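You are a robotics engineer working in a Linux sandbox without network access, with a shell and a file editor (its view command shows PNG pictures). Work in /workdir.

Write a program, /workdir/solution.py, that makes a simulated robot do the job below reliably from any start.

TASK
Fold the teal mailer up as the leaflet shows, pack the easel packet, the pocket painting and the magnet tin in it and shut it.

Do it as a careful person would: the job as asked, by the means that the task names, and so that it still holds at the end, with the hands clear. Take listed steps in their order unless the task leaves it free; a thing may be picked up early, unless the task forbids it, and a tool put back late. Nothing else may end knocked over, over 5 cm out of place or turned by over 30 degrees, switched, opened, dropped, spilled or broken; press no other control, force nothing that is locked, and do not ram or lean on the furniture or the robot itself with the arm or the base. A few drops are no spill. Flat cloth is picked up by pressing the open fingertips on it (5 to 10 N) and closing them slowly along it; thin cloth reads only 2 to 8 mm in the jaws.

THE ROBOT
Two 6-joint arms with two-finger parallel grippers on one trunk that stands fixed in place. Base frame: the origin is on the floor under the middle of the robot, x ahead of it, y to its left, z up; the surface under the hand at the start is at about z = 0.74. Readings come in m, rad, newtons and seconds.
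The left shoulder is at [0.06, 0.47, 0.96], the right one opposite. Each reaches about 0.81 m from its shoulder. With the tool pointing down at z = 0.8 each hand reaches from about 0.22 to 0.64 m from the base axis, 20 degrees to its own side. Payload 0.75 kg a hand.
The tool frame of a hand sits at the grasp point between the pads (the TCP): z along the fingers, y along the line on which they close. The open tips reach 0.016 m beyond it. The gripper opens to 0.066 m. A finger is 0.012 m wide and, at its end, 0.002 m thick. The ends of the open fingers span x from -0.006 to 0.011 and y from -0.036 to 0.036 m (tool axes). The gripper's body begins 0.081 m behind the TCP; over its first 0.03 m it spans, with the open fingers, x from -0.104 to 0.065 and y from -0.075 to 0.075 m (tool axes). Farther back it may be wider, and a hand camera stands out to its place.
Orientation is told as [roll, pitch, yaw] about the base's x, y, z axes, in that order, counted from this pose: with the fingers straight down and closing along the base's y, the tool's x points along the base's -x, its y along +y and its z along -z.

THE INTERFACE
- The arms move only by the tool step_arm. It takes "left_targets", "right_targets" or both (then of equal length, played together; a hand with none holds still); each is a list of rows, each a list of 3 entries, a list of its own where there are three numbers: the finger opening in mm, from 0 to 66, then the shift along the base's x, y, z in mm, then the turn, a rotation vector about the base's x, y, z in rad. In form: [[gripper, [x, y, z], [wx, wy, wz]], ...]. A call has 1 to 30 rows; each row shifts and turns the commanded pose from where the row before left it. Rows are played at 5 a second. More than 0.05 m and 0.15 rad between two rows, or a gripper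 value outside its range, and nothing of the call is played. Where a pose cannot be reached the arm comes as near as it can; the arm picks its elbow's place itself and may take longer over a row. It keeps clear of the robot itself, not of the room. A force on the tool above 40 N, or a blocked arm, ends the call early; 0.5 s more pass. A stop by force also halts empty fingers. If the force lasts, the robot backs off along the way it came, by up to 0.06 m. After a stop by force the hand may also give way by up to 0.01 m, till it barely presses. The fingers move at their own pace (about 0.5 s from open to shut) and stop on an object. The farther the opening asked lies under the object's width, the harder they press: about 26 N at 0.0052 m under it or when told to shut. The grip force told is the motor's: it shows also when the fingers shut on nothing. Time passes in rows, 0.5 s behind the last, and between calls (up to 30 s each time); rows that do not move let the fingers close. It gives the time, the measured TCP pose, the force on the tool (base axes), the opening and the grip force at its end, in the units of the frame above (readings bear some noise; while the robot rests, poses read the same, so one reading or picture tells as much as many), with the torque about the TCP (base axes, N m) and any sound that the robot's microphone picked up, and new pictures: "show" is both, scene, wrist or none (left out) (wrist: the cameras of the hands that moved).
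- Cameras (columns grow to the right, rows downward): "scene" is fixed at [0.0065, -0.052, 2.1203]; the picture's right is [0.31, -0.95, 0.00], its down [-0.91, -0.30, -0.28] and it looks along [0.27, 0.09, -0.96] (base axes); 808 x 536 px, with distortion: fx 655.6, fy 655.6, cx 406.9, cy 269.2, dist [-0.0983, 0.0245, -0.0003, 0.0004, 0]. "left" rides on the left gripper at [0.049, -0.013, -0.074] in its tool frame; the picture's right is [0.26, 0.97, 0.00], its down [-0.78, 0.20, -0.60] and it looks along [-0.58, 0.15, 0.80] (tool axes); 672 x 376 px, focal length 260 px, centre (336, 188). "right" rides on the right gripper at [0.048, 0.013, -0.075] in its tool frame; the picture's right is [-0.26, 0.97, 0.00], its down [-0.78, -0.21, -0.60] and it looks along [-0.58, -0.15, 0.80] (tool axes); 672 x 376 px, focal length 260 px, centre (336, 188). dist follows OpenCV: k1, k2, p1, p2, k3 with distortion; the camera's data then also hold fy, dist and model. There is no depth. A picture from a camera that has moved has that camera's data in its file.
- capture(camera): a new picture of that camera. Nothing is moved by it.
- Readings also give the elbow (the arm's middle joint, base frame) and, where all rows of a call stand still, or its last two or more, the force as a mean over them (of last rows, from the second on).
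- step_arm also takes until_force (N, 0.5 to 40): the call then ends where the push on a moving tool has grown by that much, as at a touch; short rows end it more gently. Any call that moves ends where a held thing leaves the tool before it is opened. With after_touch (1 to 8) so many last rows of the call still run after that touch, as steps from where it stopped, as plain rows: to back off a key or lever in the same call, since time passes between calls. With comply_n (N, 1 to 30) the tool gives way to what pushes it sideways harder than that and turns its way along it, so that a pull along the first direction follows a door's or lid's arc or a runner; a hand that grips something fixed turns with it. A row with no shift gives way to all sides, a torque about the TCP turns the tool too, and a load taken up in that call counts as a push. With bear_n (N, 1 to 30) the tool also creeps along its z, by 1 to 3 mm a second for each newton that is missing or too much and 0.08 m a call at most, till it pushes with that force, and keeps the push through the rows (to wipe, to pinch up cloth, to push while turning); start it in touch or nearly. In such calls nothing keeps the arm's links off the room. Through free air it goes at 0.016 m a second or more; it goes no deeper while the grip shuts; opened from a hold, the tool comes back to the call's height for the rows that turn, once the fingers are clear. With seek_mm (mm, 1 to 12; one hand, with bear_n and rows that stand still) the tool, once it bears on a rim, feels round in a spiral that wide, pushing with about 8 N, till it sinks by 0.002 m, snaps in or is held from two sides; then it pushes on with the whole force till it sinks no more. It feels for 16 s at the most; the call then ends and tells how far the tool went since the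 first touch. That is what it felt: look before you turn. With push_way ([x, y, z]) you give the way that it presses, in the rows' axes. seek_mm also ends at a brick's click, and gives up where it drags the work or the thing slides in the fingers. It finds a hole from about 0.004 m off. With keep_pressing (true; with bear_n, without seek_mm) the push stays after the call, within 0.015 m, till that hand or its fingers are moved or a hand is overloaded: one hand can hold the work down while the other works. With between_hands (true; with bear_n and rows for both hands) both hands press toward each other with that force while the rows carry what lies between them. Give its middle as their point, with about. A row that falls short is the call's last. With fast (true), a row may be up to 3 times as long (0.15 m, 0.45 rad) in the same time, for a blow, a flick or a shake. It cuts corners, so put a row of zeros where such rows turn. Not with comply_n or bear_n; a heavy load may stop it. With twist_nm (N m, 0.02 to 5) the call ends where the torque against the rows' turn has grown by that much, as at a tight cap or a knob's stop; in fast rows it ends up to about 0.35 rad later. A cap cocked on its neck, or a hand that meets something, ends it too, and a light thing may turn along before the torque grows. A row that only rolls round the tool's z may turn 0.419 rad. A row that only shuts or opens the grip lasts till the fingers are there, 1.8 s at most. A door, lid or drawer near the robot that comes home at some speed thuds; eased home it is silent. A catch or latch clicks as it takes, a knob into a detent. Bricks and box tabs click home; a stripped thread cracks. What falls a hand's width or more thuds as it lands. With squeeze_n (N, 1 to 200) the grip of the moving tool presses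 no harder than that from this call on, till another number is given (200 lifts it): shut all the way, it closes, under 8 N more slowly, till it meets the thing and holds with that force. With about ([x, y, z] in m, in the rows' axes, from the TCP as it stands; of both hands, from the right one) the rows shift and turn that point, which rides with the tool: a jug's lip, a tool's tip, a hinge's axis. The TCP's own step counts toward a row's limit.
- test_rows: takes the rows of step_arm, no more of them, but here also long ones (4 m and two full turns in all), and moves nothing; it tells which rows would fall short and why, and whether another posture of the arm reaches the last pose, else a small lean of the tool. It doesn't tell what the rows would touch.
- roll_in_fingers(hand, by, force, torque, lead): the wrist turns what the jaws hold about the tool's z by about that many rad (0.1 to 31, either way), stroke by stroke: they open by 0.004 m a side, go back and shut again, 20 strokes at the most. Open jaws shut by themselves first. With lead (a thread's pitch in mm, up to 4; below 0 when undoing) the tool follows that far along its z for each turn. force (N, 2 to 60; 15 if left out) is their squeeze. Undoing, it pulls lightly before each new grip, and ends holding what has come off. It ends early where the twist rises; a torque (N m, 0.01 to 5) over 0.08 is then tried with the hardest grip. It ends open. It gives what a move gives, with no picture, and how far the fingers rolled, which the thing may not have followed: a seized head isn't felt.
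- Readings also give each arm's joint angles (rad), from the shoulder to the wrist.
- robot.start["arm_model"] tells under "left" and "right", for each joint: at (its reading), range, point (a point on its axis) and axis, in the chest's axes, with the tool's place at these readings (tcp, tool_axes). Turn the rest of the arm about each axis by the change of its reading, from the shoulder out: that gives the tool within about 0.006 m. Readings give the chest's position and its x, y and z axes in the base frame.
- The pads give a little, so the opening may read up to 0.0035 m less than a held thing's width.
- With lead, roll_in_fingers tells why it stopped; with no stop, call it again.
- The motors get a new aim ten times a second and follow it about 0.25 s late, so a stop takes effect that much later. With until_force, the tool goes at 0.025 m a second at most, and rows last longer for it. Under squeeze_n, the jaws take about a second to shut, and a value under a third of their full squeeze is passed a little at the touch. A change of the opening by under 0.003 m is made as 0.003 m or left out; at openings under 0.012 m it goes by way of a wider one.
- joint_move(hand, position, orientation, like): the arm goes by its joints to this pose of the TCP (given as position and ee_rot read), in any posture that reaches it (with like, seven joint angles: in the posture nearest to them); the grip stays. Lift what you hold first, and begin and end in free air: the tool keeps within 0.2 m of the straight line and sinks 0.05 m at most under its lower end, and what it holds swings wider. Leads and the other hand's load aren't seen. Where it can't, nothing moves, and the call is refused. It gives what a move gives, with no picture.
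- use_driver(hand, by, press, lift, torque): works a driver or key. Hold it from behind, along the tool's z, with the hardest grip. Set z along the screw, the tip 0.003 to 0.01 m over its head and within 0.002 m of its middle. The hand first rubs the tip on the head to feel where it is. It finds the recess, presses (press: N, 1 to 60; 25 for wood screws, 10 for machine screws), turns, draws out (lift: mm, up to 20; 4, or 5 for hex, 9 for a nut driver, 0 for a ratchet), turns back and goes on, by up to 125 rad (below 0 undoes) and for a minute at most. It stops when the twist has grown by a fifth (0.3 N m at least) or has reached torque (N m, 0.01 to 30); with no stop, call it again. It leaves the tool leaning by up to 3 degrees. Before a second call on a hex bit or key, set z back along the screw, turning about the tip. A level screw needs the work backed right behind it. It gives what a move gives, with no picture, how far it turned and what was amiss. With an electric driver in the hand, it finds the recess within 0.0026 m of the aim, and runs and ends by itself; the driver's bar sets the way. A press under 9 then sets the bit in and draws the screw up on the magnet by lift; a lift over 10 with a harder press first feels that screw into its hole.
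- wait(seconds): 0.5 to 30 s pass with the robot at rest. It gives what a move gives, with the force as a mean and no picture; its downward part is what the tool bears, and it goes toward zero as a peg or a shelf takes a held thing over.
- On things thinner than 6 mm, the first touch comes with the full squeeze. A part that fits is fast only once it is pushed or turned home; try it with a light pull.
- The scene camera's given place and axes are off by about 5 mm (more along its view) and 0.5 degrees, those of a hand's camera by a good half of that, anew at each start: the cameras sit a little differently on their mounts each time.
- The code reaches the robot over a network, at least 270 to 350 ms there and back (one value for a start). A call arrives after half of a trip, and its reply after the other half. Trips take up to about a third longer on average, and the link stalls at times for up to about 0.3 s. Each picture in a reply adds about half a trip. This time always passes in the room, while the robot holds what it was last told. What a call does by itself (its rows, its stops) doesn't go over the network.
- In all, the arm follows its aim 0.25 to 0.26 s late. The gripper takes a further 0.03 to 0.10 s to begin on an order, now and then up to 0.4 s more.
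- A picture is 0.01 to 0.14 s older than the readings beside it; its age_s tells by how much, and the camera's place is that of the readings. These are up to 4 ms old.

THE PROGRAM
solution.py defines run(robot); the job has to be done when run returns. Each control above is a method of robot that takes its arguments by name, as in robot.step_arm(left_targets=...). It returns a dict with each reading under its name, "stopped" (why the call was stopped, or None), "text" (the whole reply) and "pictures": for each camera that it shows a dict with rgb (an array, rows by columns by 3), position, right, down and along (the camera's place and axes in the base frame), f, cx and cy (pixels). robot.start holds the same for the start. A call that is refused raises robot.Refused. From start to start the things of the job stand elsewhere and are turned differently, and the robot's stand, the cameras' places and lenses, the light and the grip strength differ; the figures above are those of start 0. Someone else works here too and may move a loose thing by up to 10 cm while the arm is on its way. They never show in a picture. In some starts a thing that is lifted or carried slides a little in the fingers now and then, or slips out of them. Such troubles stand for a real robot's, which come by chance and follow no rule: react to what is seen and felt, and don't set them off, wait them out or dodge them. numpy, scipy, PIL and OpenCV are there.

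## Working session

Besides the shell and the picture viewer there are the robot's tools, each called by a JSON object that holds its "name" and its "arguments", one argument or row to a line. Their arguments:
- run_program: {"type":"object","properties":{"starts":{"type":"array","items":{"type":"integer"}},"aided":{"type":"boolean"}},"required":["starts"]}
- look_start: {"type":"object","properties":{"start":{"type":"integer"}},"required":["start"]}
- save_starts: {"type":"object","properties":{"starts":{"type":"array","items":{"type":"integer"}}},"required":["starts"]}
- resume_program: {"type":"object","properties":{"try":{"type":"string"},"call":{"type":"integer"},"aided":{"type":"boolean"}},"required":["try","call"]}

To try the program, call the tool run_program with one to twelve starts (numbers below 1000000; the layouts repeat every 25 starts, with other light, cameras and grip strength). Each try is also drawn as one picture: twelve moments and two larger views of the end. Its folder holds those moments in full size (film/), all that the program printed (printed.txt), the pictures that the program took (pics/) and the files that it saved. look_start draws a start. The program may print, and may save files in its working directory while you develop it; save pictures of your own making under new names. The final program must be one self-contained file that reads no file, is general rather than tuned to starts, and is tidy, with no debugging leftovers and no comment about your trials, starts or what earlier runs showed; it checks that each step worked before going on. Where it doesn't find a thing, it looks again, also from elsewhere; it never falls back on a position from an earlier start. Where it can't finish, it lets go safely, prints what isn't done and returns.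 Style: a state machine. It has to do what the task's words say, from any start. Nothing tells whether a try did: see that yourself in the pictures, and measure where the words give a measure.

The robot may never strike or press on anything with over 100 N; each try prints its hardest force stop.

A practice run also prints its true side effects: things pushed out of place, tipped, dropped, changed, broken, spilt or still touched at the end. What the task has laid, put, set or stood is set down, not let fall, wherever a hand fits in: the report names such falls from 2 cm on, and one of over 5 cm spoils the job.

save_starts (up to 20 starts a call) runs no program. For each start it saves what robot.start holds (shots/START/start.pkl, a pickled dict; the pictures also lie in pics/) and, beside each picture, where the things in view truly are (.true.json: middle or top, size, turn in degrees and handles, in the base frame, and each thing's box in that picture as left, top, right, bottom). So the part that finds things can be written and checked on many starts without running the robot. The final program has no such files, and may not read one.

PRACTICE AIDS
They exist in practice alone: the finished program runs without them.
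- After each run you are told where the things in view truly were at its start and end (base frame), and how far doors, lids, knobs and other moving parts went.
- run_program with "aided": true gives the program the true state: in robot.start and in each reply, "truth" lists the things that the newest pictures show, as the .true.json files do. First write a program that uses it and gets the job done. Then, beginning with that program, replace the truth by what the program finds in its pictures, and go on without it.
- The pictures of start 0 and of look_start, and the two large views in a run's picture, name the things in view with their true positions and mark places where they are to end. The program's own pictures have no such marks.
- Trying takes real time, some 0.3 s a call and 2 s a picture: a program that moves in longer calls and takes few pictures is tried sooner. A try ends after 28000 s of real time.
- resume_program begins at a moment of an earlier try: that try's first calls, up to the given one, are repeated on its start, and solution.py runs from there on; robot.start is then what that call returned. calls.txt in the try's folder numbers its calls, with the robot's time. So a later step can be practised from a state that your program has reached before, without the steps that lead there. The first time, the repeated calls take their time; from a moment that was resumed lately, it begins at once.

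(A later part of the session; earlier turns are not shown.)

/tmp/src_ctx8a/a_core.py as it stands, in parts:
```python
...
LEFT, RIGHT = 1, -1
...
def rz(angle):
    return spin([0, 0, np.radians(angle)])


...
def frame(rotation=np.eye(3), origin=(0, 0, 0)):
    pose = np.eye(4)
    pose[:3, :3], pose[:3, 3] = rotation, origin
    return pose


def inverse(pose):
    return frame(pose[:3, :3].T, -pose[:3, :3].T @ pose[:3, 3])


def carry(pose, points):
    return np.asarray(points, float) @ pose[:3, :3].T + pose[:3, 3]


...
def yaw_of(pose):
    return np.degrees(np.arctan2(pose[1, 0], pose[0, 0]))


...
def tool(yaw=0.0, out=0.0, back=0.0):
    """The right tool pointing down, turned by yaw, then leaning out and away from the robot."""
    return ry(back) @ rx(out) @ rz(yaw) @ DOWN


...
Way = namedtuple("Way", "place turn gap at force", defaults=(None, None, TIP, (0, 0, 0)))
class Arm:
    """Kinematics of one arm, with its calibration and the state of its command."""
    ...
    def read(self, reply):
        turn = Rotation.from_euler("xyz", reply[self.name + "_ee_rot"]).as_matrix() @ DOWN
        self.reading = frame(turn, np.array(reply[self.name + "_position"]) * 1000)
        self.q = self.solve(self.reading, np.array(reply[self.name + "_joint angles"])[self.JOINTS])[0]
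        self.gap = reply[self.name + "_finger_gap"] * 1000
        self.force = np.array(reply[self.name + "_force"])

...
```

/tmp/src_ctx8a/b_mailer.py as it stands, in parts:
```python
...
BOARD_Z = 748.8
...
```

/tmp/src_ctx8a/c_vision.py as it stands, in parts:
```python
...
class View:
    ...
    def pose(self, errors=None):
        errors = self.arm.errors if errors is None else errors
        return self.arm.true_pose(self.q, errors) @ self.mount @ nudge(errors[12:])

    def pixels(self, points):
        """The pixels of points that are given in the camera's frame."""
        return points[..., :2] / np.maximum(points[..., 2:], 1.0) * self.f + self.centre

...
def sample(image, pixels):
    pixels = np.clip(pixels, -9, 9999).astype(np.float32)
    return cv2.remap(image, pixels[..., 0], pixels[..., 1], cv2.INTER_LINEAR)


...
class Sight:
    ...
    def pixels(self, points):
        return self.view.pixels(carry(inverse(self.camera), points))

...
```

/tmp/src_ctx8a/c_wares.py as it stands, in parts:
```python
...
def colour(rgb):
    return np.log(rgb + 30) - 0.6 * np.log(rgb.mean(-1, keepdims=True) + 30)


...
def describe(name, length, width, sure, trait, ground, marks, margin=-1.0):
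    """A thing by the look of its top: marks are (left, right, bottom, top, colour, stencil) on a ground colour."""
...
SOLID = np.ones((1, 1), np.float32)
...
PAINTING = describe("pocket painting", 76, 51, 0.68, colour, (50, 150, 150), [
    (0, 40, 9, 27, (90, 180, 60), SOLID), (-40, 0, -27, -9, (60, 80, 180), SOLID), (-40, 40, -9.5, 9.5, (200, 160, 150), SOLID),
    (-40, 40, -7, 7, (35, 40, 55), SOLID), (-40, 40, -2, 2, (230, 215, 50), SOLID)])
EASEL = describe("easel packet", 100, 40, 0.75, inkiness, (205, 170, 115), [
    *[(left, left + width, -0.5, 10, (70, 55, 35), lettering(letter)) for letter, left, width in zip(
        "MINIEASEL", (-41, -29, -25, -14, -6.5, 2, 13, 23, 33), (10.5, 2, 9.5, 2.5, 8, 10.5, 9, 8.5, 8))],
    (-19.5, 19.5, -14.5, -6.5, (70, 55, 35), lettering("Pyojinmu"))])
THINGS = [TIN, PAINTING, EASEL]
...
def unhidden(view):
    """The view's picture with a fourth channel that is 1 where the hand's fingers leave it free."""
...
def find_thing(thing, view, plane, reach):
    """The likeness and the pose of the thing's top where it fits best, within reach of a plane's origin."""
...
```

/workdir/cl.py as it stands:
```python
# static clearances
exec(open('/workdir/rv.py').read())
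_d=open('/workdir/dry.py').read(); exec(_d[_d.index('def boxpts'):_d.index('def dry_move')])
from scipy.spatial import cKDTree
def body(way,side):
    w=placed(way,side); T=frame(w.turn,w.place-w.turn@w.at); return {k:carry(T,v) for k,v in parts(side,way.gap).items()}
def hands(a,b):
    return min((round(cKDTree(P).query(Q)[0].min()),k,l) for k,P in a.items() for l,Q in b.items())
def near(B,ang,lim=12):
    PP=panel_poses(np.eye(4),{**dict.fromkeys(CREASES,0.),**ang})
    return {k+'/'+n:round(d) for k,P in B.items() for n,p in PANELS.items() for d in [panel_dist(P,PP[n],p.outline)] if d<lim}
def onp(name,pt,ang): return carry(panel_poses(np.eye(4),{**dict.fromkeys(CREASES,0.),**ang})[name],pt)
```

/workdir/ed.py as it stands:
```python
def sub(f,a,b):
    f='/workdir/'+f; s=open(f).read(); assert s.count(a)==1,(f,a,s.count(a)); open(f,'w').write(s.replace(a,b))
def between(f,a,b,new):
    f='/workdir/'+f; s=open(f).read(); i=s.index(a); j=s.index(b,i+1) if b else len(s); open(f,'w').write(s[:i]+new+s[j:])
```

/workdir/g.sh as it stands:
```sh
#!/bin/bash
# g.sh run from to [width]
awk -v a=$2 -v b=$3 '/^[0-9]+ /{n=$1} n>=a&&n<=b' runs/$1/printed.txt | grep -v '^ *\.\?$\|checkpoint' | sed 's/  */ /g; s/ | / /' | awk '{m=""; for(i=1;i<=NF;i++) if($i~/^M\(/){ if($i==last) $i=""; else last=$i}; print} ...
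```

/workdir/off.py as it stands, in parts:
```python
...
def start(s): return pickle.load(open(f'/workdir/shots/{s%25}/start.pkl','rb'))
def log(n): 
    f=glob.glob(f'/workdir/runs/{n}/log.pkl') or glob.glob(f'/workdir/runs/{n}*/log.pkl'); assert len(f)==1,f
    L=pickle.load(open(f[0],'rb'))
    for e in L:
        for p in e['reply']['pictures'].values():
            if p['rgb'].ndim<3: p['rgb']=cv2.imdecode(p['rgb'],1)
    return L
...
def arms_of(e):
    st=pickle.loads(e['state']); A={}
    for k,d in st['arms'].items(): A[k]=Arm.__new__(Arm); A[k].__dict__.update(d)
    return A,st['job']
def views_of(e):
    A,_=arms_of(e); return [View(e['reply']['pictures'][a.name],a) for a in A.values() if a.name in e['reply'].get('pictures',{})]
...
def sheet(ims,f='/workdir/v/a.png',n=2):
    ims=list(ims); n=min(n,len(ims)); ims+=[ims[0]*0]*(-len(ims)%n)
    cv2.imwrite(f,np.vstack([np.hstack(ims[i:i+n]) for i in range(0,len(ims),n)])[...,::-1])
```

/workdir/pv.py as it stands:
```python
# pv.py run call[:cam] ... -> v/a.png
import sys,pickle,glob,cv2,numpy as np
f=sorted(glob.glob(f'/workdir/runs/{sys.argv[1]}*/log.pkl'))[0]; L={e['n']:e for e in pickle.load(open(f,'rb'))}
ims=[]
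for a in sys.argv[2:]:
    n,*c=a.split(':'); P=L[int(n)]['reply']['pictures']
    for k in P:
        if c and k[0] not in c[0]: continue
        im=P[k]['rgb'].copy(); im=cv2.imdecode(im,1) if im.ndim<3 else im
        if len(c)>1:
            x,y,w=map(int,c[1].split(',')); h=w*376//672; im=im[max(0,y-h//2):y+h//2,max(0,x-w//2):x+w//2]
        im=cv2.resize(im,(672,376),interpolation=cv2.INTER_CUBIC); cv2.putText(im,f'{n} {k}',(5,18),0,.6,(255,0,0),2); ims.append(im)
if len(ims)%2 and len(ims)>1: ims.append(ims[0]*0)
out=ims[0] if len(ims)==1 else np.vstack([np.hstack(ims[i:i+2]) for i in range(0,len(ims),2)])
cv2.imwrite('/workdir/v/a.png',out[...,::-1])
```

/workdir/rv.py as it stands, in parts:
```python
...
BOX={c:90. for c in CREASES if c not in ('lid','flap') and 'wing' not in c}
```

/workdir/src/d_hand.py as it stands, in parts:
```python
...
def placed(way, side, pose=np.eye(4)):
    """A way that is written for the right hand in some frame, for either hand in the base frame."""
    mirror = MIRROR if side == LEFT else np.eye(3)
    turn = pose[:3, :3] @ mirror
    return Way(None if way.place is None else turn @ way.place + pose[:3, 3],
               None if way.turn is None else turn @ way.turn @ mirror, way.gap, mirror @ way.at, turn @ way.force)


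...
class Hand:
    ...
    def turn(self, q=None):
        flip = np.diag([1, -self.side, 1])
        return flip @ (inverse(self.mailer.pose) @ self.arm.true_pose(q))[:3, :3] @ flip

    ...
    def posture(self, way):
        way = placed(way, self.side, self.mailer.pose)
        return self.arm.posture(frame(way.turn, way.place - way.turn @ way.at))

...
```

```bash
cd /workdir && for s in 1 10 29 31 16; do n=$(grep -B3 -m1 -- '^-- shut_lid' runs/056_start$s/printed.txt | grep -o '^[0-9]*' | tail -1); echo "#### $s"; ./g.sh 056_start$s $((n+1)) $((n+10)) 110 | grep -v '^[0-9]* *$'; done
```

```text
#### 1
386 tuck_flap r(-39,-90,223) e(1,0,-2) F(-3,-5,-2) g65.5 M(382,-12)y5 
 see (377,-12)y5 Lid=-1 T=55 LW=101[86] LT=90[93] LI=90[86] RW=106[86] RT=90[86] 
387 r(48,-11,209) e(-3,0,-1) F(-1,0,3) g53.5  T=60
388 r(-15,-9,107) e(1,2,2) F(0,1,5) g54.4  T=120 Lid=41 RW=88 LW=88 B=91
389 r(-18,-9,98) e(0,2,3) F(-1,0,6) g54.4  T=119 Lid=49
390 r(-16,-6,94) e(-1,6,7) F(-5,-5,6) g54.4  Lid=55
391 r(-25,-7,87) e(1,6,5) F(-4,-2,5) g66.1  Lid=70 T=104
392 r(-28,-8,76) e(-2,4,-1) F(-1,0,6) g66.1  Lid=91 T=88
394 r(-28,-8,149) e(-1,1,-1) F(1,0,-2) g66.1 
395 r(-73,-119,159) e(-3,1,-1) F(3,4,0) g66.1 
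 see (374,-10)y5 Lid=85 T=92 LW=101[89] LT=90[93] LI=90[86] RW=106[89] RT=90[86] RI=90[93] 
#### 10
374 tuck_flap r(-39,-92,223) e(1,-2,-2) F(-2,-4,-1) g66.0 M(368,-6)y5 
 see (373,-8)y6 Lid=-2 T=57 LT=90[85] LI=90[95] RT=90[86] RI=90[94] 
375 r(52,-13,208) e(-1,-2,-1) F(-2,0,2) g53.8  T=62
376 r(-18,-12,105) e(-3,0,0) F(0,0,4) g54.0 M(382,-2)y7 T=94 Lid=57 RW=88 LW=88 B=91 
377 r(-20,-12,95) e(-2,0,0) F(-1,0,4) g54.0 M(384,-2)y7 T=91 Lid=62 
378 r(-18,-9,90) e(-3,2,3) F(-4,-6,3) g54.0 M(388,0)y9 T=65 Lid=71 
379 r(-24,-11,84) e(1,2,3) F(-3,-4,2) g63.6 M(388,-1)y9 T=59 Lid=80 
380 r(-25,-11,82) e(1,1,4) F(-2,-4,10) g63.4  Lid=86 T=48
381  F=91
382 r(-25,-14,148) e(0,-3,-2) F(1,0,-3) g66.0 M(386,-4)y9 Lid=54 
383 r(-70,-121,159) e(0,-1,-1) F(2,5,0) g66.0 
 see (391,-6)y8 Lid=59[54] T=76[47] LW=85[88] LT=90[85] LI=90[95] RT=90[86] RI=90[94] 
#### 29
384 tuck_flap r(-38,-91,224) e(2,-1,-1) F(-2,-4,-2) g66.0 M(365,-11)y3 
 see (373,-9)y4 Lid=-2 T=56 RW=107[89] misfit 0.21
385 r(55,-12,210) e(1,-1,0) F(1,1,2) g53.9  T=59
386 r(-18,-10,105) e(-2,2,0) F(-1,1,3) g54.1 M(376,-7)y5 T=96 Lid=58 LW=89 B=91 
387 r(-18,-10,97) e(-1,1,2) F(0,0,4) g54.2 M(385,-5)y7 T=85 Lid=62 
388 r(-17,-8,92) e(-1,4,4) F(-3,-5,3) g54.1 M(387,-3)y8 T=62 Lid=71 
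389 r(-22,-10,85) e(3,2,4) F(-3,-4,3) g63.8  T=58 Lid=80
390 r(-24,-11,82) e(2,2,5) F(-3,-2,11) g65.6  Lid=86 T=47
391  T=45
392 r(-21,-13,150) e(2,-2,0) F(0,0,-2) g66.0 M(386,-6)y8 Lid=53 
393 r(-70,-120,160) e(0,0,0) F(3,5,-1) g66.0 
 see (394,-5)y8 Lid=56 T=92[46] LW=85[88] RW=107[89] 
#### 31
389 tuck_flap r(-38,-89,222) e(2,1,-3) F(-2,-5,-2) g66.1 M(373,-5)y4 
 see (373,-3)y5 Lid=-2 T=55 LW=92[84] LT=90[86] LI=90[94] misfit 0.16
390 r(57,-11,211) e(3,1,1) F(0,0,3) g54.0 
391 r(-16,-8,112) e(-2,3,2) F(-1,1,5) g54.0 M(387,-1)y6 T=93 Lid=55 LW=88 B=91 
392 r(-18,-8,96) e(0,3,1) F(-1,1,4) g54.3 M(392,0)y7 T=89 Lid=62 
393 r(-16,-8,91) e(-1,3,3) F(-5,-6,3) g54.0 M(399,1)y9 T=59 Lid=72 
394 r(-23,-10,86) e(3,2,5) F(-3,-5,2) g63.8 M(397,0)y9 Lid=79 
395 r(-23,-11,82) e(3,2,4) F(-4,-5,10) g63.5  Lid=86 T=47
396  F=91
397 r(-22,-11,150) e(2,0,0) F(0,0,-3) g66.1 M(396,-3)y9 Lid=54 
398 r(-69,-118,162) e(1,2,2) F(4,4,1) g66.1 
 see (396,-1)y10 Lid=58[54] T=79[46] LW=92[88] LT=90[86] LI=90[94] 
#### 16
400 tuck_flap r(-39,-92,223) e(1,-2,-2) F(-2,-5,-2) g66.1 M(360,-8)y4 
 see (371,-7)y5 Lid=-2 T=57 LW=121[89] RT=90[85] 
401 r(53,-13,209) e(0,-2,0) F(0,1,3) g54.0  T=60
402 r(-17,-11,106) e(-1,1,1) F(-2,0,4) g54.2 M(374,-3)y7 T=96 Lid=56 B=91 
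403 r(-19,-11,96) e(-1,0,1) F(0,1,4) g53.6 M(377,-3)y8 T=92 Lid=62 
404 r(-18,-9,91) e(-3,2,3) F(-6,-6,4) g53.5 M(381,-1)y9 T=64 Lid=71 
405 r(-24,-11,85) e(1,1,4) F(-3,-5,2) g63.7 M(380,-2)y9 T=60 Lid=80 
406 r(-24,-11,87) e(2,2,10) F(-6,-6,16) g65.2 M(381,-2)y9 Lid=82 
407  Lid=83
408 r(-22,-14,149) e(2,-3,-1) F(-1,-1,-2) g66.1 M(379,-6)y9 Lid=51 
409 r(-70,-121,161) e(0,-1,1) F(3,4,0) g66.1 
 see (389,-6)y9 Lid=60 T=85[59] LW=121[89] RT=90[85] RI=90[94] 
```

```bash
cd /workdir; ./g.sh 056_start24 94 134 120 | grep -v '^[0-9]* *$' | cut -c1-110
```

```text
94 withdraw l(-30,56,5) e(0,0,2) F(-1,3,9) g0.0 M(351,-3)y-1 
95 l(-32,59,9) e(-2,3,-2) F(2,-4,-3) g19.9 
96 l(-32,60,110) e(1,1,0) F(0,0,-4) g19.9 
97 l(-66,157,135) e(-1,2,0) F(1,-3,-1) g65.8 
 see (346,-3)y0 LFE=-3[0] 
98 - l(-63,156,133) e(2,1,-2) F(-2,3,0) g65.8 
 see (347,-4)y0 LFE=-3[0] 
99 hold l(-43,58,22) e(-2,3,-1) F(1,0,2) g0.0 
100 l(-43,57,5) e(-2,2,2) F(-2,4,23) g0.0 M(351,-4)y-1 
101 pinch_ear r(70,-87,96) e(2,-2,-1) F(-5,-6,0) g50.0 
 see (345,-3)y-0 B=22 LFE=-3[0] 
102 r(62,-85,38) e(0,0,1) F(-6,-4,2) g50.0 
103 r(62,-85,38) e(0,0,1) F(-4,-3,3) g1.8 
104 raise_back r(26,-85,26) e(3,0,5) F(0,0,8) g1.8  B=85
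106 r(48,-85,38) e(0,0,1) F(-5,-5,3) g1.8 M(351,-4)y0 B=46 
107 r(48,-85,38) e(1,0,1) F(0,0,0) g49.7  B=43
108 r(61,-132,108) e(1,-2,-2) F(4,4,-2) g49.7 
 see (346,-3)y-0 B=43 Lid=-0 LFE=-3[0] 
109 withdraw l(-42,55,5) e(-1,2,2) F(-5,9,16) g0.0 
110 l(-42,58,8) e(0,3,-3) F(3,-4,-4) g19.9 
111 l(-43,59,110) e(-1,1,0) F(-1,-1,-3) g19.9 
112 l(-66,156,134) e(-1,1,-1) F(2,-4,0) g66.1 
 see (346,-3)y0 LFE=-4[0] 
-- raise_front_wall
113 - l(-5,229,134) e(1,1,-1) F(-4,2,0) g66.1 
114 pinch_ear r(34,-85,96) e(0,0,0) F(-3,-5,0) g49.7 
 see (346,-3)y-0 B=43 
115 r(49,-84,38) e(0,1,0) F(-3,-5,1) g49.7 
116 r(49,-83,38) e(0,2,0) F(-1,-2,1) g1.8 M(352,-3)y0 
117 slide_by_ear r(105,-79,38) e(-3,2,0) F(-5,-5,1) g1.8 M(408,1)y0 
118 r(49,-86,36) e(0,-1,-2) F(6,4,-2) g49.7 M(409,1)y0 
119 r(35,-85,94) e(1,0,-1) F(4,6,-1) g49.7 
 see (403,2)y0 B=43 
120 withdraw r(34,-85,110) e(0,1,0) F(0,0,-3) g49.7 
121 r(-66,-154,135) e(-1,2,0) F(4,4,0) g65.5 
 see (403,2)y0 LFE=-4[0] 
122 - l(-65,156,134) e(0,1,-1) F(-3,3,0) g66.1 
 see (404,2)y1 LFE=-4[0] 
123 hold l(5,31,19) e(-1,2,-3) F(1,0,1) g66.1 
124 l(4,31,4) e(-2,2,1) F(1,-1,29) g65.8 
125 lift_front r(-66,-153,134) e(-1,2,-1) F(-4,-2,0) g65.5 
 see (404,1)y0 LFE=-4[0] RFE=-3[0] 
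126 r(-118,-71,68) e(2,-1,-2) F(-1,-4,0) g29.7 M(409,0)y0 
127 r(-116,-38,16) e(0,-4,-3) F(0,-1,2) g29.7 
128 r(-116,-38,4) e(0,-4,0) F(-2,-4,11) g29.4 
129 l(3,31,4) e(-2,1,1) F(12,-1,25) g65.8 r(-107,-36,5) e(2,-2,1) F(-18,-6,6) g32.5 
130 r(-52,-57,40) e(34,-23,-9) F(-5,-5,1) g29.7 M(415,0)y3 B=41 
132 l(2,32,4) e(-4,2,1) F(-1,3,31) g66.1 r(-110,-34,52) e(-2,0,-2) F(3,5,-3) g29.7 
133 r(-125,-62,68) e(0,-2,-2) F(3,4,-2) g65.5 
 see (409,1)y3 F=3[0] LFE=-4[0] 
Trouble in the step 'raise the front wall': the front wall did not lift.
134 back_off l(-2,33,4) e(-4,3,1) F(-3,6,13) g66.1 
```

```bash
cd /workdir && for s in 1 10 12 16 24 27 29 3 31 33; do echo "#### $s"; grep -A5 '^[0-9]* lift_front' runs/056_start$s/printed.txt | grep ' l(.* r(' | sed 's/  */ /g' | cut -c1-100;  grep -A6 '^[0-9]* lift_front' runs/056_start$s/printed.txt | grep -A1 ' l(.* r(' | grep -v ' l(\|^--' | sed 's/  */ /g' | cut -c1-100; done; grep -h TILT runs/056_start{24,3,12}/printed.txt | sed 's/  */ /g' | awk '{for(i=1;i<=NF;i++) if($i~/^TILT/){ if($i!=l) print; l=$i}}' | cut -c1-110
```

```text
#### 1
128 l(2,25,4) e(-4,-3,1) F(14,-4,24) g65.0 r(-106,-32,4) e(2,2,0) F(-20,-6,4) g32.8 | M(410,0)y0 
129 r(-48,-57,40) e(37,-23,-9) F(-4,-6,1) g29.9 | M(410,0)y0 F=11 
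#### 10
127 l(4,32,4) e(0,3,1) F(10,3,25) g66.0 r(-107,-34,5) e(2,0,1) F(-19,-6,6) g33.8 | M(398,3)y1 
128 r(-88,-39,38) e(-3,-5,-11) F(-17,-7,5) g33.1 | M(404,2)y3 F=33 B=41 
#### 12
154 l(6,33,4) e(0,3,1) F(11,5,29) g65.5 r(-106,-35,5) e(3,-1,1) F(-18,-3,7) g33.4 | M(401,2)y1 
155 r(-89,-39,37) e(-4,-5,-13) F(-17,-8,5) g32.9 | M(407,1)y3 F=32 B=41 
#### 16
134 l(7,32,5) e(3,3,3) F(13,0,25) g65.3 r(-109,-33,6) e(0,1,2) F(-22,-7,6) g32.4 | M(392,-2)y1 
135 r(-88,-40,39) e(-1,-6,-11) F(-17,-7,4) g31.3 | M(399,-3)y4 F=33 B=42 
#### 24
129 l(3,31,4) e(-2,1,1) F(12,-1,25) g65.8 r(-107,-36,5) e(2,-2,1) F(-18,-6,6) g32.5 | M(409,0)y0 
130 r(-52,-57,40) e(34,-23,-9) F(-5,-5,1) g29.7 | M(415,0)y3 B=41 
#### 27
128 l(5,30,5) e(-2,1,2) F(11,1,24) g65.4 r(-106,-34,4) e(2,0,0) F(-19,-5,5) g32.1 | M(399,-2)y1 
129 r(-86,-37,43) e(-1,-3,-7) F(-16,-7,5) g31.4 | M(404,-2)y2 F=39 
#### 29
137 l(5,30,4) e(-2,1,1) F(10,3,25) g65.3 r(-107,-32,5) e(1,2,1) F(-18,-4,6) g32.0 | M(394,-1)y0 
138 r(-88,-37,42) e(-2,-3,-8) F(-16,-4,6) g31.5 | M(398,-1)y2 F=36 
#### 3
139 l(5,32,6) e(-1,3,3) F(7,4,26) g66.0 r(-105,-31,7) e(3,3,3) F(-17,-2,5) g32.2 | M(403,6)y0 
161 l(7,29,6) e(0,4,3) F(7,8,27) g66.0 r(-104,-33,7) e(4,1,3) F(-17,-4,7) g32.2 | M(412,3)y4 
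140 r(-49,-55,41) e(35,-21,-8) F(-3,-4,2) g30.1 | M(410,5)y4 B=42 
162 r(-90,-34,43) e(-5,0,-7) F(-17,-6,6) g31.9 | M(412,3)y4 F=36 
#### 31
137 l(3,29,5) e(-2,0,2) F(13,-2,25) g65.4 r(-106,-34,6) e(2,0,1) F(-18,-1,5) g32.7 | M(403,-4)y0 
138 r(-87,-37,43) e(-1,-3,-7) F(-16,-5,5) g31.9 | M(408,-3)y2 F=37 
#### 33
127 l(4,29,5) e(-2,1,2) F(9,5,26) g65.5 r(-106,-34,5) e(2,0,1) F(-18,-6,4) g31.9 | M(401,0)y0 
153 l(5,29,5) e(-1,0,2) F(10,1,27) g65.5 r(-107,-33,5) e(2,1,1) F(-18,-4,6) g31.9 | M(407,-3)y2 
128 r(-52,-55,42) e(33,-21,-7) F(-4,-4,1) g29.6 | M(406,-1)y2 
154 r(-85,-39,41) e(0,-5,-9) F(-14,-4,3) g31.3 | M(414,-3)y5 F=37 B=41 
158 r(118,-168,26) e(0,-4,-2) F(2,0,2) g65.5 | M(416,1)y4 TILT10 
159 r(118,-168,1) e(0,-4,-2) F(-3,-2,4) g65.5 | M(419,1)y4 TILT20 
160 r(119,-166,1) e(0,-3,-2) F(-5,-3,4) g38.8 | M(423,2)y4 TILT30 
173 l(40,31,7) e(2,1,4) F(2,-2,20) g24.2 | M(413,2)y4 TILT1 B=30 
180 l(39,34,11) e(-1,2,-2) F(-1,0,-3) g20.1 | M(415,3)y4 TILT10 B=32 
181 l(39,34,107) e(0,0,-3) F(0,0,-3) g20.1 | M(417,3)y4 TILT18 
173 l(39,29,6) e(1,-1,3) F(-1,0,2) g49.9 | M(416,2)y1 TILT1 B=11 
174 l(39,47,58) e(0,2,-6) F(6,-6,-2) g50.3 | M(416,3)y1 TILT4 B=14 
```

```bash
cd /workdir && ./g.sh 056_start12 159 172 120 | grep -v '^[0-9]* *$' | cut -c1-110; ./g.sh 056_start3 169 179 120 | grep -v '^[0-9]* *$' | cut -c1-110; for s in 1 10 16 27 29 31 33; do grep -B2 -A3 -m1 '^[0-9]* crease_front' runs/056_start$s/printed.txt | grep -o ' B=[0-9]*\|l(3[0-9,]*)' | tr '\n' ' '; echo; done
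```

```text
159 raise_front r(-110,-44,5) e(0,-2,-3) F(0,-1,4) g29.8 M(407,1)y3 F=6 
160 r(-43,-37,56) e(-12,5,-2) F(-7,-6,2) g30.7  F=86
162 r(-97,-70,108) e(-2,0,-2) F(-4,-4,0) g66.0  F=46
 see (409,-4)y3 F=46 LFE=-4[0] 
163 - l(0,35,5) e(0,2,2) F(1,1,11) g66.0 
164 l(-2,39,8) e(-1,4,-3) F(5,-5,-3) g20.3 M(407,2)y3 
165 hold l(39,31,20) e(1,1,-3) F(-6,5,2) g24.3 
166 l(41,31,5) e(3,1,2) F(-2,2,20) g25.2  B=8
167 crease_front r(-92,-44,29) e(-1,-2,-3) F(1,0,2) g30.0 
168 r(-3,-38,37) e(-9,4,3) F(-13,-14,12) g31.9  F=142 RFe=-12 LFe=-12
169  F=146 RFe=-26 LFe=-26
170 r(-73,-60,103) e(-3,0,-2) F(4,5,-1) g30.0  RFe=-11 F=86 LFe=-11
171 r(-66,-154,134) e(-1,1,-1) F(0,-1,-2) g66.0 
 see (409,-4)y3 F=46[86] B=41[8] LFE=-4[-11] RFE=-0[-11] misfit 0.61
Trouble in the step 'raise the front wall': the mailer does not look as expected.
172 back_off l(41,31,5) e(3,1,2) F(2,-1,9) g24.4 
169 r(-95,-68,110) e(0,2,0) F(-4,-4,2) g66.0 M(412,3)y4 F=46 
 see (414,-3)y3 F=47 
170 - l(3,32,6) e(1,3,3) F(-3,5,12) g66.0 
171 l(-1,37,8) e(-4,4,-4) F(3,-3,-3) g20.1 
172 hold l(40,33,21) e(2,3,-2) F(-7,6,2) g24.2 
173 l(40,31,7) e(2,1,4) F(2,-2,20) g24.2 M(413,2)y4 TILT1 B=30 
174 crease_front r(-91,-42,33) e(0,0,1) F(1,0,1) g30.1  TILT1
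175 r(-4,-35,38) e(-11,7,5) F(-16,-15,12) g31.6  F=140 RFe=-4 LFe=-4
176 M(414,3)y4 F=144 RFe=-17 LFe=-17 
177 r(-72,-59,105) e(-2,1,0) F(2,3,-2) g30.1  TILT1 RFe=-4 F=85 LFe=-4
178 r(-63,-152,139) e(2,3,4) F(0,0,-2) g66.0  TILT1
 see (414,-2)y3 F=86 B=37[29] LFE=-15[-4] RFE=-3 misfit 0.24
179 withdraw l(40,31,6) e(3,2,4) F(1,1,12) g23.9  TILT1
l(37,29,22) l(37,29,4) 
l(38,33,22) l(39,32,4) 

l(39,32,4) 
l(38,31,23) l(38,32,4) 
l(38,35,23) l(38,34,5) 
l(39,28,24) l(38,28,5) 
```

```bash
cd /workdir
./g.sh 056_start33 338 357 130 | grep -v '^[0-9]* *$' | sed 's/ e([-0-9,]*) F([-0-9,]*)//'; for s in 1 10 16 27 29 31 33; do echo "## $s"; awk '/^-- pack_things/,/^-- fold_lid/' runs/056_start$s/printed.txt | grep -A1 '[lr](-1[0-9],-\?[0-9],10[0-9])' | grep find | sed 's/  */ /g'; done
```

```text
338 l(-50,191,123) g66.1 M(366,-15)y4 
339 l(-45,181,141) g66.1 
340 - l(-45,181,141) g66.1 
 see (368,-16)y4 LT=90[94] LI=90[86] 
341 r(-46,-181,140) g65.5 
342 pick l(4,369,74) g66.1 
 find pocket 0.88 (347,354,8) y-26 [(345,352,8) y-26 t0]
343 l(3,372,29) g66.1 
 find pocket 0.86 (346,353,8) y-26 [(345,352,8) y-26 t0]
344 l(1,372,2) g66.1 
345 l(0,370,2) g50.2 
346 l(5,370,31) g50.2 
 find pocket 0.83 (351,353,37) y-26 [(351,352,37) y-26 t1]
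347 pack l(0,371,31) g50.2 
348 l(-25,256,32) g50.2 
349 r(-47,-181,141) g65.5 
 see (367,-16)y5 LT=90[94] LI=90[86] 
350 l(1,0,92) g50.2 
 find pocket 0.65 (389,-16,98) y-176 [(365,-18,97) y-175 t1]
351 set_down l(-14,1,23) g50.5 M(365,-15)y5 
352 l(-15,2,20) g64.4 
353 l(-15,2,92) g64.4 M(364,-15)y5 
354 pack l(-14,0,105) g64.4 
 find pocket 0.77 (354,-17,27) y-176 [(350,-17,27) y-176 t0]
355 l(-49,190,120) g64.4 
356 l(-44,181,140) g64.4 
Trouble in the step 'pack the magnet tin, the pocket painting and the easel packet': the pocket painting does not lie in the maile
357 back_off l(-44,181,140) g64.4 
## 1
 find magnet 0.97 (380,-12,11) y6 [(387,-15,11) y130 t0]
 find pocket 0.84 (379,-13,27) y4 [(385,-16,27) y4 t0]
 find easel 0.96 (381,-11,43) y94 [(388,-14,43) y94 t0]
## 10
 find magnet 0.98 (376,-4,11) y6 [(373,-3,11) y20 t0]
 find pocket 0.84 (374,-1,27) y4 [(372,1,27) y4 t0]
 find easel 0.94 (378,-12,43) y95 [(374,-10,43) y95 t0]
## 16
 find magnet 0.99 (374,-8,11) y5 [(366,-9,11) y24 t0]
 find pocket 0.77 (363,-7,27) y4 [(351,-8,27) y4 t0]
 find easel 0.94 (370,-8,43) y94 [(362,-10,43) y94 t0]
## 27
 find magnet 0.98 (377,-8,11) y6 [(376,-8,11) y-23 t0]
 find pocket 0.81 (378,-9,27) y5 [(375,-9,27) y5 t0]
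 find easel 0.95 (379,-11,43) y-86 [(375,-11,43) y-86 t0]
## 29
 find magnet 0.98 (377,-8,11) y6 [(369,-11,11) y-14 t0]
 find pocket 0.87 (377,-11,27) y-176 [(370,-14,27) y-176 t0]
 find easel 0.94 (377,-11,43) y-86 [(369,-12,43) y-86 t0]
## 31
 find magnet 0.98 (375,2,11) y7 [(377,-1,11) y-5 t0]
 find pocket 0.86 (373,0,27) y4 [(373,-3,27) y4 t0]
 find easel 0.95 (373,-5,43) y-86 [(372,-7,43) y-86 t0]
## 33
 find magnet 0.97 (371,-16,11) y6 [(369,-16,11) y62 t0]
 find pocket 0.77 (354,-17,27) y-176 [(350,-17,27) y-176 t0]
```

```bash
cd /workdir && cat src/c_wares.py; for s in 1 10 16 27 29 31 33; do awk '/^-- pack_things/,/^-- fold_lid/' runs/056_start$s/printed.txt | grep 'find pocket' | grep ',\(3[0-9]\|9[0-9]\|10[0-9]\)) y' | sed 's/  */ /g; s/find pocket//' | tr '\n' ' '; echo; done; python pv.py 056_start33 346 350
```

```text
# ------------------------------------------------------- finding the things

THICK = 16.0
Thing = namedtuple("Thing", "name length width sure trait points pattern")


def colour(rgb):
    return np.log(rgb + 30) - 0.6 * np.log(rgb.mean(-1, keepdims=True) + 30)


def pinkness(rgb):
    """Pink, or the white of a glare on it."""
    red, green, blue = rgb[..., :1], rgb[..., 1:2], rgb[..., 2:]
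    pink = np.minimum(red - green - 15, 3 * (blue - green) + 25) / (red + 30) * 4
    glare = np.minimum((np.minimum(red, blue) - 185) / 30, (np.minimum(red, blue) - green + 8) / 12)
    return np.clip(np.maximum(pink, glare), 0, 1)


def inkiness(rgb):
    ground = cv2.morphologyEx(np.ascontiguousarray(rgb), cv2.MORPH_CLOSE, np.ones((11, 11), np.uint8))
    return (np.log((ground[..., 0] + 30) / (rgb[..., 0] + 30)) * is_wood(ground))[..., None]


def soft(image):
    return np.atleast_3d(cv2.GaussianBlur(image, (0, 0), 1.4))


def describe(name, length, width, sure, trait, ground, marks, margin=-1.0):
    """A thing by the look of its top: marks are (left, right, bottom, top, colour, stencil) on a ground colour."""
    face = np.full((240, 240, 3), ground, np.float32)
    for left, right, bottom, top, ink, stencil in marks:
        patch = face[int(120 - 2 * top):int(120 - 2 * bottom), int(120 + 2 * left):int(120 + 2 * right)]
        patch += (ink - patch) * cv2.resize(stencil, patch.shape[1::-1], interpolation=cv2.INTER_AREA)[..., None]
    x, y = np.meshgrid(*[np.arange(-size / 2 - margin, size / 2 + margin + 0.1) for size in (length, width)])
    pattern = soft(trait(sample(cv2.GaussianBlur(face, (0, 0), 1.6), np.dstack([119.5 + 2 * x, 119.5 - 2 * y]))))
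    return Thing(name, length, width, sure, trait, np.dstack([x, y, 0 * x]), pattern)


def lettering(text):
    ink = cv2.putText(np.zeros((160, 900), np.uint8), text, (20, 110), cv2.FONT_HERSHEY_SIMPLEX, 4, 1, 16)
    x, y, width, height = cv2.boundingRect(ink)
    return ink[y:y + height, x:x + width].astype(np.float32)


SOLID = np.ones((1, 1), np.float32)
DISC = cv2.circle(np.zeros((201, 201), np.float32), (100, 100), 100, 1, -1)
TIN = describe("magnet tin", 54, 54, 0.75, pinkness, (150, 150, 150), [(-24, 24, -24, 24, (240, 100, 160), DISC)], 5)
PAINTING = describe("pocket painting", 76, 51, 0.68, colour, (50, 150, 150), [
    (0, 40, 9, 27, (90, 180, 60), SOLID), (-40, 0, -27, -9, (60, 80, 180), SOLID), (-40, 40, -9.5, 9.5, (200, 160, 150), SOLID),
    (-40, 40, -7, 7, (35, 40, 55), SOLID), (-40, 40, -2, 2, (230, 215, 50), SOLID)])
EASEL = describe("easel packet", 100, 40, 0.75, inkiness, (205, 170, 115), [
    *[(left, left + width, -0.5, 10, (70, 55, 35), lettering(letter)) for letter, left, width in zip(
        "MINIEASEL", (-41, -29, -25, -14, -6.5, 2, 13, 23, 33), (10.5, 2, 9.5, 2.5, 8, 10.5, 9, 8.5, 8))],
    (-19.5, 19.5, -14.5, -6.5, (70, 55, 35), lettering("Pyojinmu"))])
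THINGS = [TIN, PAINTING, EASEL]

FINGER = np.array([(x, y, z) for z, xs, ys in ((17, (-3, 9), (-1, 3)), (-29, (-20, 19), (3, 21)), (-50, (-28, 29), (5, 27)))
                   for x in xs for y in ys], float)


def unhidden(view):
    """The view's picture with a fourth channel that is 1 where the hand's fingers leave it free."""
    free = np.ones(view.rgb.shape[:2], np.float32)
    for flip in (1, -1):
        corners = view.pixels(carry(inverse(view.pose()) @ view.arm.true_pose(view.q), (FINGER + [0, view.gap / 2, 0]) * [1, flip, 1]))
        cv2.fillConvexPoly(free, cv2.convexHull(corners.astype(np.int32)), 0)
    return np.dstack([view.smooth(), free])


def agreement(product, seen, known, share):
    """A correlation from sums of products and squares, lessened by a wrong contrast or if only a share is in sight."""
    return product / np.sqrt((0.9 * seen + 0.1 * known) * (0.1 * seen + 0.9 * known) + 1e-6) * np.interp(share, [0.25, 0.4, 0.7], [0, 0.8, 1])


def traits_at(thing, view, image, points):
    """The thing's trait on a 1 mm grid of points in the camera's frame, and which of them are in sight."""
    seen = sample(image, view.pixels(points))
    return soft(thing.trait(seen[..., :3])), soft(seen[..., 3])[..., 0] > 0.97


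def likeness(thing, view, image, pose):
    """How well the picture fits the thing's top at a pose in the camera's frame."""
    values, free = traits_at(thing, view, image, carry(pose, thing.points))
    if free.mean() < 0.3:
        return 0.0
    a, b = (values[free] - values[free].mean(0) for values in (values, thing.pattern))
    return agreement((a * b).sum(), (a * a).sum(), (b * b).sum(), free.mean())


def find_thing(thing, view, plane, reach):
    """The likeness and the pose of the thing's top where it fits best, within reach of a plane's origin."""
    image, plane_seen, cells = unhidden(view), inverse(view.pose()) @ plane, int(reach / 2) + 28
    x, y = np.meshgrid(*[np.arange(-2 * cells, 2 * cells + 1.0)] * 2)
    values, free = traits_at(thing, view, image, carry(plane_seen, np.dstack([x, y, 0 * x])))
    free = free[::2, ::2].astype(np.float32)
    values = values[::2, ::2] * free[..., None]
    squares, trials = (values ** 2).sum(2), []

    def total(layer, kernel):
        return cv2.matchTemplate(np.ascontiguousarray(layer), np.ascontiguousarray(kernel), cv2.TM_CCORR)

    x, y = np.meshgrid(*[np.arange(-56.0, 57, 2)] * 2)
    for yaw in range(0, 360, 360 if thing is TIN else 6):
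        spots = (np.dstack([x, y, 0 * x]) @ rz(yaw) - thing.points[0, 0])[..., :2]
        shape = (sample(np.ones(thing.pattern.shape[:2], np.float32), spots) > 0.99).astype(np.float32)
        pattern = np.atleast_3d(sample(thing.pattern - thing.pattern.mean((0, 1)), spots)) * shape[..., None]
        count = total(free, shape) + 1e-3
        a = np.array([total(layer, shape) for layer in np.moveaxis(values, 2, 0)])
        b = np.array([total(free, layer) for layer in np.moveaxis(pattern, 2, 0)])
        spread_a = np.maximum(total(squares, shape) - (a * a).sum(0) / count, 0)
        spread_b = np.maximum(total(free, (pattern ** 2).sum(2)) - (b * b).sum(0) / count, 1)
        product = total(values, pattern) - (a * b).sum(0) / count
        _, best, _, place = cv2.minMaxLoc(agreement(product, spread_a, spread_b, count / shape.sum()))
        trials.append((best, [*(2.0 * (np.array(place) - cells + 28)), yaw]))

    def misfit(trial):
        return -likeness(thing, view, image, plane_seen @ frame(rz(trial[2]), [*trial[:2], 0]))

    fit = min((minimize(misfit, trial, method="Nelder-Mead",
                        options={"initial_simplex": trial + 1.5 * np.eye(4, 3, -1), "xatol": 0.1, "fatol": 0.01})
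               for _, trial in sorted(trials)[-3:]), key=lambda result: result.fun)
    return -fit.fun, plane @ frame(rz(fit.x[2]), [*fit.x[:2], 0])
  0.74 (487,432,37) y-145 [(500,426,36) y-145 t1]   0.73 (369,-11,98) y5 [(374,-14,97) y5 t0] 
  0.85 (365,330,35) y109 [(360,331,35) y109 t0]   0.65 (368,-6,96) y4 [(363,-5,96) y5 t1] 
  0.73 (512,478,35) y-174 [(503,476,35) y-174 t0]   0.74 (394,-7,98) y3 [(366,-9,98) y4 t0] 
  0.75 (522,383,36) y-161 [(521,380,36) y-161 t1]   0.69 (374,-9,97) y5 [(369,-10,97) y5 t1] 
  0.82 (430,413,37) y-57 [(423,411,37) y-58 t1]   0.68 (368,-7,99) y-176 [(359,-10,98) y-176 t1] 
  0.72 (347,320,35) y-162 [(349,317,35) y-162 t1]   0.70 (368,2,98) y5 [(367,-1,98) y4 t1] 
  0.83 (351,353,37) y-26 [(351,352,37) y-26 t1]   0.65 (389,-16,98) y-176 [(365,-18,97) y-175 t1] 
```

View /workdir/v/a.png

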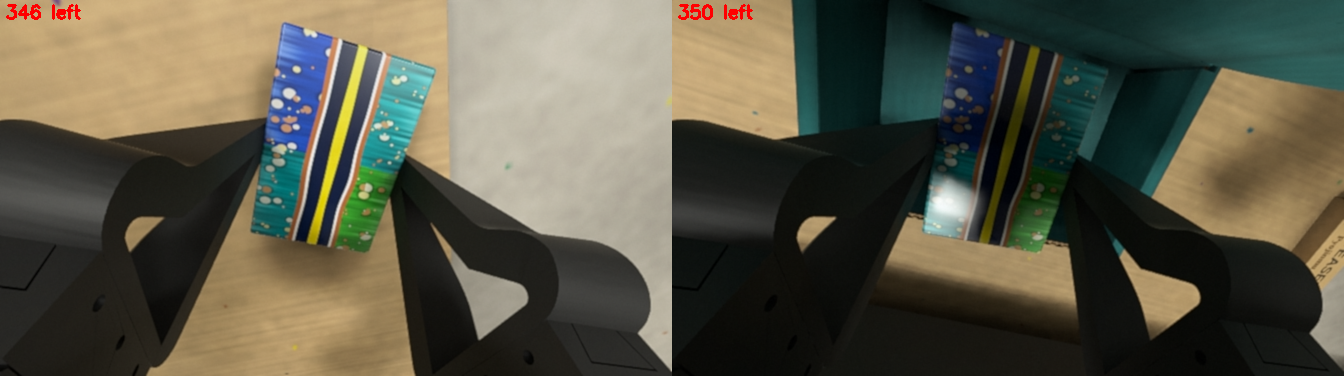

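```bash
cd /workdir && cat t11.py | head -30; cat > t13.py <<'E'
exec(open('off.py').read())
# collect views of things with truth -> /tmp/TV.pkl
out=[]
for run in sorted(glob.glob('runs/056*'))+['runs/051_start20','runs/050_start5']:
    L=log(run[5:]); txt=open(run+'/printed.txt').read().split('\n'); n=0; want={}
    for l in txt:
        if l[:1].isdigit(): n=int(l.split()[0])
        elif l.startswith('   find'): want.setdefault(n,set()).add(l.split()[1][:5])
    off=None
    for e in L:
        j=arms_of(e)[1]; T={t['name']:t for t in e['reply'].get('truth',[])}
        if off is None and j['pose'] is not None and 'teal mailer' in T: off=j['pose'][:2,3]-np.array(T['teal mailer']['centre'][:2])*1000
        for th in THINGS:
            if th.name[:5] in want.get(e['n'],()) and th.name in T:
                t=T[th.name]; c=np.array(t['centre'])*1000
                for v in views_of(e):
                    if np.linalg.norm(v.pose()[:2,3]-c[:2])<260: out.append((run[5:],e['n'],th.name,v,frame(rz(t['yaw']),[*(c[:2]+off),c[2]+8])))
pickle.dump(out,open('/tmp/TV.pkl','wb')); print(len(out))
ims=[]
for r,n,name,v,P in [o for o in out if o[2]==PAINTING.name and np.linalg.norm(o[3].pose()[:3,3]-o[4][:3,3])<115][::8][:3]:
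    sc,Q=find_thing(PAINTING,v,P,10)
    x,y=np.meshgrid(np.arange(-48,48,.33),-np.arange(-32,32,.33)); im=sample(v.rgb,v.pixels(carry(inverse(v.pose())@Q,np.dstack([x,y,0*x])))).copy()
    cv2.rectangle(im,(30,20),(261,174),(255,0,255),1); ims.append(im)
sheet(ims,n=3)
E
python t13.py
```

```text
# tin detector over logged pictures: caches views
exec(open('/workdir/off.py').read())
import os
C=[]
for r in sys.argv[1:]:
    L=log(r); tin=None
    for e in L:
        for t in e['reply'].get('truth',[]):
            if t['name']=='magnet tin': tin=np.array(t['centre'])*1000+[0,0,8]
        if e['n']>17 and tin is not None:
            for v in views_of(e): C.append((r,e['n'],v,tin))
def new(rgb):
    red, green, blue = rgb[..., :1], rgb[..., 1:2], rgb[..., 2:]
    pink = np.minimum(red - green - 15, 3 * (blue - green) + 25) / (red + 30) * 4
    glare = np.minimum((np.minimum(red, blue) - 190) / 30, (np.minimum(red,blue) - green + 8) / 12)
    return np.clip(np.maximum(pink, glare), 0, 1)
T2=describe("magnet tin", 54, 54, 0.75, new, (150, 150, 150), [(-24, 24, -24, 24, (240, 100, 160), DISC)], 5)
T1=TIN; out=[]; false=[]
for r,n,v,tin in C:
    vis=(sample(unhidden(v),v.pixels(carry(inverse(v.pose())@frame(origin=tin),T1.points)))[...,3]>.99).mean()
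    if vis>.9:
        row=[]
        for TIN in (T1,T2):
            sc,P=find_thing(TIN,v,frame(origin=tin),60); row+=[sc,*(P[:2,3]-tin[:2])]
        c=sample(v.smooth(),v.pixels(carry(inverse(v.pose()),(tin+[[[-15,0,0],[0,15,0],[0,-15,0]]])))).reshape(-1,3); c=c[c[:,1].argmax()]
        if row[0]<.85 or row[3]<.85: print(r[4:],n,v.arm.name[0],np.round(row,2),c.round())
        out.append(row)
    elif vis==0 and n%2:
        TIN=T2; false.append((round(find_thing(TIN,v,frame(origin=(500,150*v.arm.side,BOARD_Z+16)),280)[0],2),r[4:],n))
out=np.array(out); print(len(out),np.median(out,0)); print(len(false),sorted(false)[-6:])
323
```

View /workdir/v/a.png

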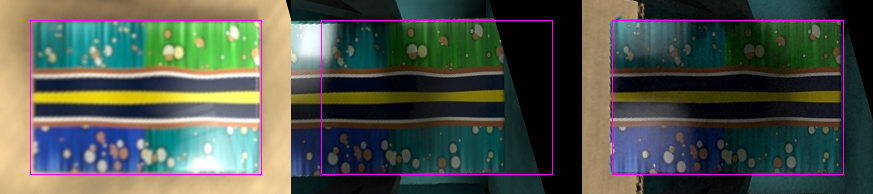

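```bash
cd /workdir && cat > t14.py <<'E'
exec(open('off.py').read())
TV=pickle.load(open('/tmp/TV.pkl','rb'))
def gaudiness(rgb):
    red, green, blue = np.moveaxis(rgb, -1, 0)
    ground = cv2.morphologyEx(red.copy(), cv2.MORPH_OPEN, np.ones((9, 9), np.uint8))
    return np.dstack([np.maximum(a - b, 0) / (a + 30) for a, b in ((red, ground), (green, np.maximum(red, blue)), (blue, np.maximum(red, green)))])
def mk(margin): return describe("pocket painting", 76, 51, 0.68, gaudiness, (40, 110, 110), [
    (-1, 38, 9, 25.5, (50, 120, 40), SOLID), (-38, -1, -25.5, -9, (35, 65, 130), SOLID), (-38, 38, -9.5, 9.5, (150, 115, 100), SOLID),
    (-38, 38, -7, 7, (30, 33, 42), SOLID), (-38, 38, -2, 2, (170, 155, 40), SOLID)],margin)
C=[PAINTING,mk(5)]
P=[o for o in TV if o[2]==PAINTING.name]; R=[]
for r,n,name,v,T in P:
    vis=(sample(unhidden(v),v.pixels(carry(inverse(v.pose())@T,PAINTING.points)))[...,3]>.99).mean()
    if vis<.6: continue
    row=[]
    for th in C:
        sc,Q=find_thing(th,v,frame(origin=T[:3,3]),40); D=inverse(T)@Q; row+=[sc,*D[:2,3],yaw_of(D)]
    R.append(row)
    if min(row[0],row[4])<.7 or max(abs(row[1]),abs(row[5]))>8: print(r[4:],n,round(vis,2),np.round(row,2))
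R=np.array(R); print(len(R),np.median(R,0),R.std(0))
F=[]
for r,n,name,v,T in [o for o in TV if o[2]==EASEL.name][::5]:
    F.append([ (lambda s:s[0] if abs(s[1][1,3])>80 or s[1][0,3]>450 else 0)(find_thing(th,v,frame(origin=(550,-150,BOARD_Z+16)),280)) for th in C])
print(np.sort(F,0)[-4:].T)
E
time python t14.py
```

```text
start10 304 0.96 [ 0.64  0.19 -0.44 -0.66  0.83 -0.12 -0.56 -0.38]
start16 325 0.95 [ 0.74 18.78  0.11 -0.84  0.83  1.57  0.23 -0.1 ]
start27 305 0.95 [ 0.69  0.61 -0.2   0.35  0.82  0.54 -0.01  0.36]
start29 315 0.95 [ 0.68 -0.97 -0.45  0.17  0.8  -0.82 -0.51  0.31]
start31 314 0.96 [ 0.69 13.17  1.    1.2   0.83  0.91  0.97  0.51]
start33 350 0.96 [  0.66 -22.1    0.32  -1.23   0.8   -0.26   0.04  -0.6 ]
start20 369 0.96 [  0.69 -15.95  -1.09   0.37   0.77   1.22  -1.05   0.28]
76 [ 0.85 -0.14 -0.2  -0.04  0.83 -0.15 -0.21 -0.05] [0.07 4.4  1.65 0.41 0.04 1.79 1.65 0.43]
[[0.57 0.57 0.58 0.59]
 [0.41 0.44 0.44 0.45]]
real	3m14.564s
user	3m13.171s
sys	0m1.417s
```

```bash
cd /workdir && python - <<'E'
exec(open('/workdir/ed.py').read())
between('src/c_wares.py','def colour(rgb):','def pinkness','''def gaudiness(rgb):
    """Thin light lines, green and blue."""
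    red, green, blue = np.moveaxis(rgb, -1, 0)
    ground = cv2.morphologyEx(red.copy(), cv2.MORPH_OPEN, np.ones((9, 9), np.uint8))
    pairs = ((red, ground), (green, np.maximum(red, blue)), (blue, np.maximum(red, green)))
    return np.dstack([np.maximum(a - b, 0) / (a + 30) for a, b in pairs])


''')
between('src/c_wares.py','PAINTING = ','EASEL = ','''PAINTING = describe("pocket painting", 76, 51, 0.62, gaudiness, (40, 110, 110), [
    (-1, 38, 9, 25.5, (50, 120, 40), SOLID), (-38, -1, -25.5, -9, (35, 65, 130), SOLID), (-38, 38, -9.5, 9.5, (150, 115, 100), SOLID),
    (-38, 38, -7, 7, (30, 33, 42), SOLID), (-38, 38, -2, 2, (170, 155, 40), SOLID)], 5)
''')
E
cat > t12.py <<'E'
exec(open('cl.py').read())
A=Arm(LEFT,start(0)); M=frame(rz(5),(372,-8,BOARD_Z))
for z0 in (20,30,40):
  for psi in (0,30,60):
    for lean in (50,60):
        w=Way((58,-30,22),rz(z0)@tool(psi,lean),0); B=body(w,LEFT); p=placed(w,LEFT,M); q=A.posture(frame(p.turn,p.place-p.turn@p.at))
        n=near(B,{**BOX,'lid':-3,'flap':56,'left wing':88,'right wing':88},20)
        k={}
        for a,d in n.items(): k[a[:3]]=min(k.get(a[:3],99),d)
        F=B['fing']; F=F[(F[:,1]>50)&(F[:,1]<89)]
        print(z0,psi,lean,None if q is None else q[2:],k,'fing',round(F[:,0].min()-55.5),'board',round(min(P[:,2].min() for P in B.values())))
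E
python t12.py
```

```text
20 0 50 [ 1.37  1.14  0.92 -0.42] {'fin': 0, 'rai': 0, 'cam': 7} fing -10 board 21
20 0 60 [ 1.39  1.35  1.01 -0.62] {'fin': 0, 'rai': 0, 'cam': 18} fing -7 board 1
20 30 50 [ 1.37  1.14  0.92 -0.94] {'fin': 0, 'rai': 0, 'cam': 18} fing -15 board 19
20 30 60 [ 1.39  1.35  1.01 -1.14] {'fin': 0, 'rai': 0} fing -12 board -1
20 60 50 [ 1.38  1.14  0.91 -1.47] {'fin': 0, 'rai': 0, 'wri': 16} fing -9 board 27
20 60 60 [ 1.4   1.35  1.01 -1.67] {'fin': 0, 'rai': 8} fing -8 board 15
30 0 50 [ 1.2   1.02  1.09 -0.41] {'fin': 0, 'rai': 0, 'cam': 10} fing -3 board 21
30 0 60 [ 1.19  1.2   1.18 -0.55] {'fin': 2, 'rai': 0, 'cam': 19} fing 1 board 1
30 30 50 [ 1.2   1.02  1.09 -0.93] {'fin': 0, 'rai': 0} fing -6 board 19
30 30 60 [ 1.19  1.2   1.18 -1.07] {'fin': 0, 'rai': 0} fing -1 board -1
30 60 50 [ 1.21  1.02  1.09 -1.45] {'fin': 0, 'rai': 0} fing 0 board 27
30 60 60 [ 1.2   1.2   1.18 -1.6 ] {'fin': 1, 'rai': 10} fing 1 board 15
40 0 50 [ 0.98  0.92  1.28 -0.4 ] {'fin': 3, 'rai': 0, 'cam': 11} fing 4 board 21
40 0 60 [ 0.94  1.08  1.37 -0.48] {'fin': 5, 'rai': 5} fing 7 board 1
40 30 50 [ 0.98  0.92  1.28 -0.92] {'fin': 2, 'rai': 0} fing 2 board 19
40 30 60 [ 0.94  1.08  1.37 -1.01] {'fin': 4, 'rai': 5} fing 4 board -1
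40 60 50 [ 0.99  0.93  1.28 -1.45] {'fin': 5, 'rai': 0} fing 5 board 27
40 60 60 [ 0.95  1.08  1.36 -1.54] {'fin': 6, 'rai': 12} fing 6 board 15
```

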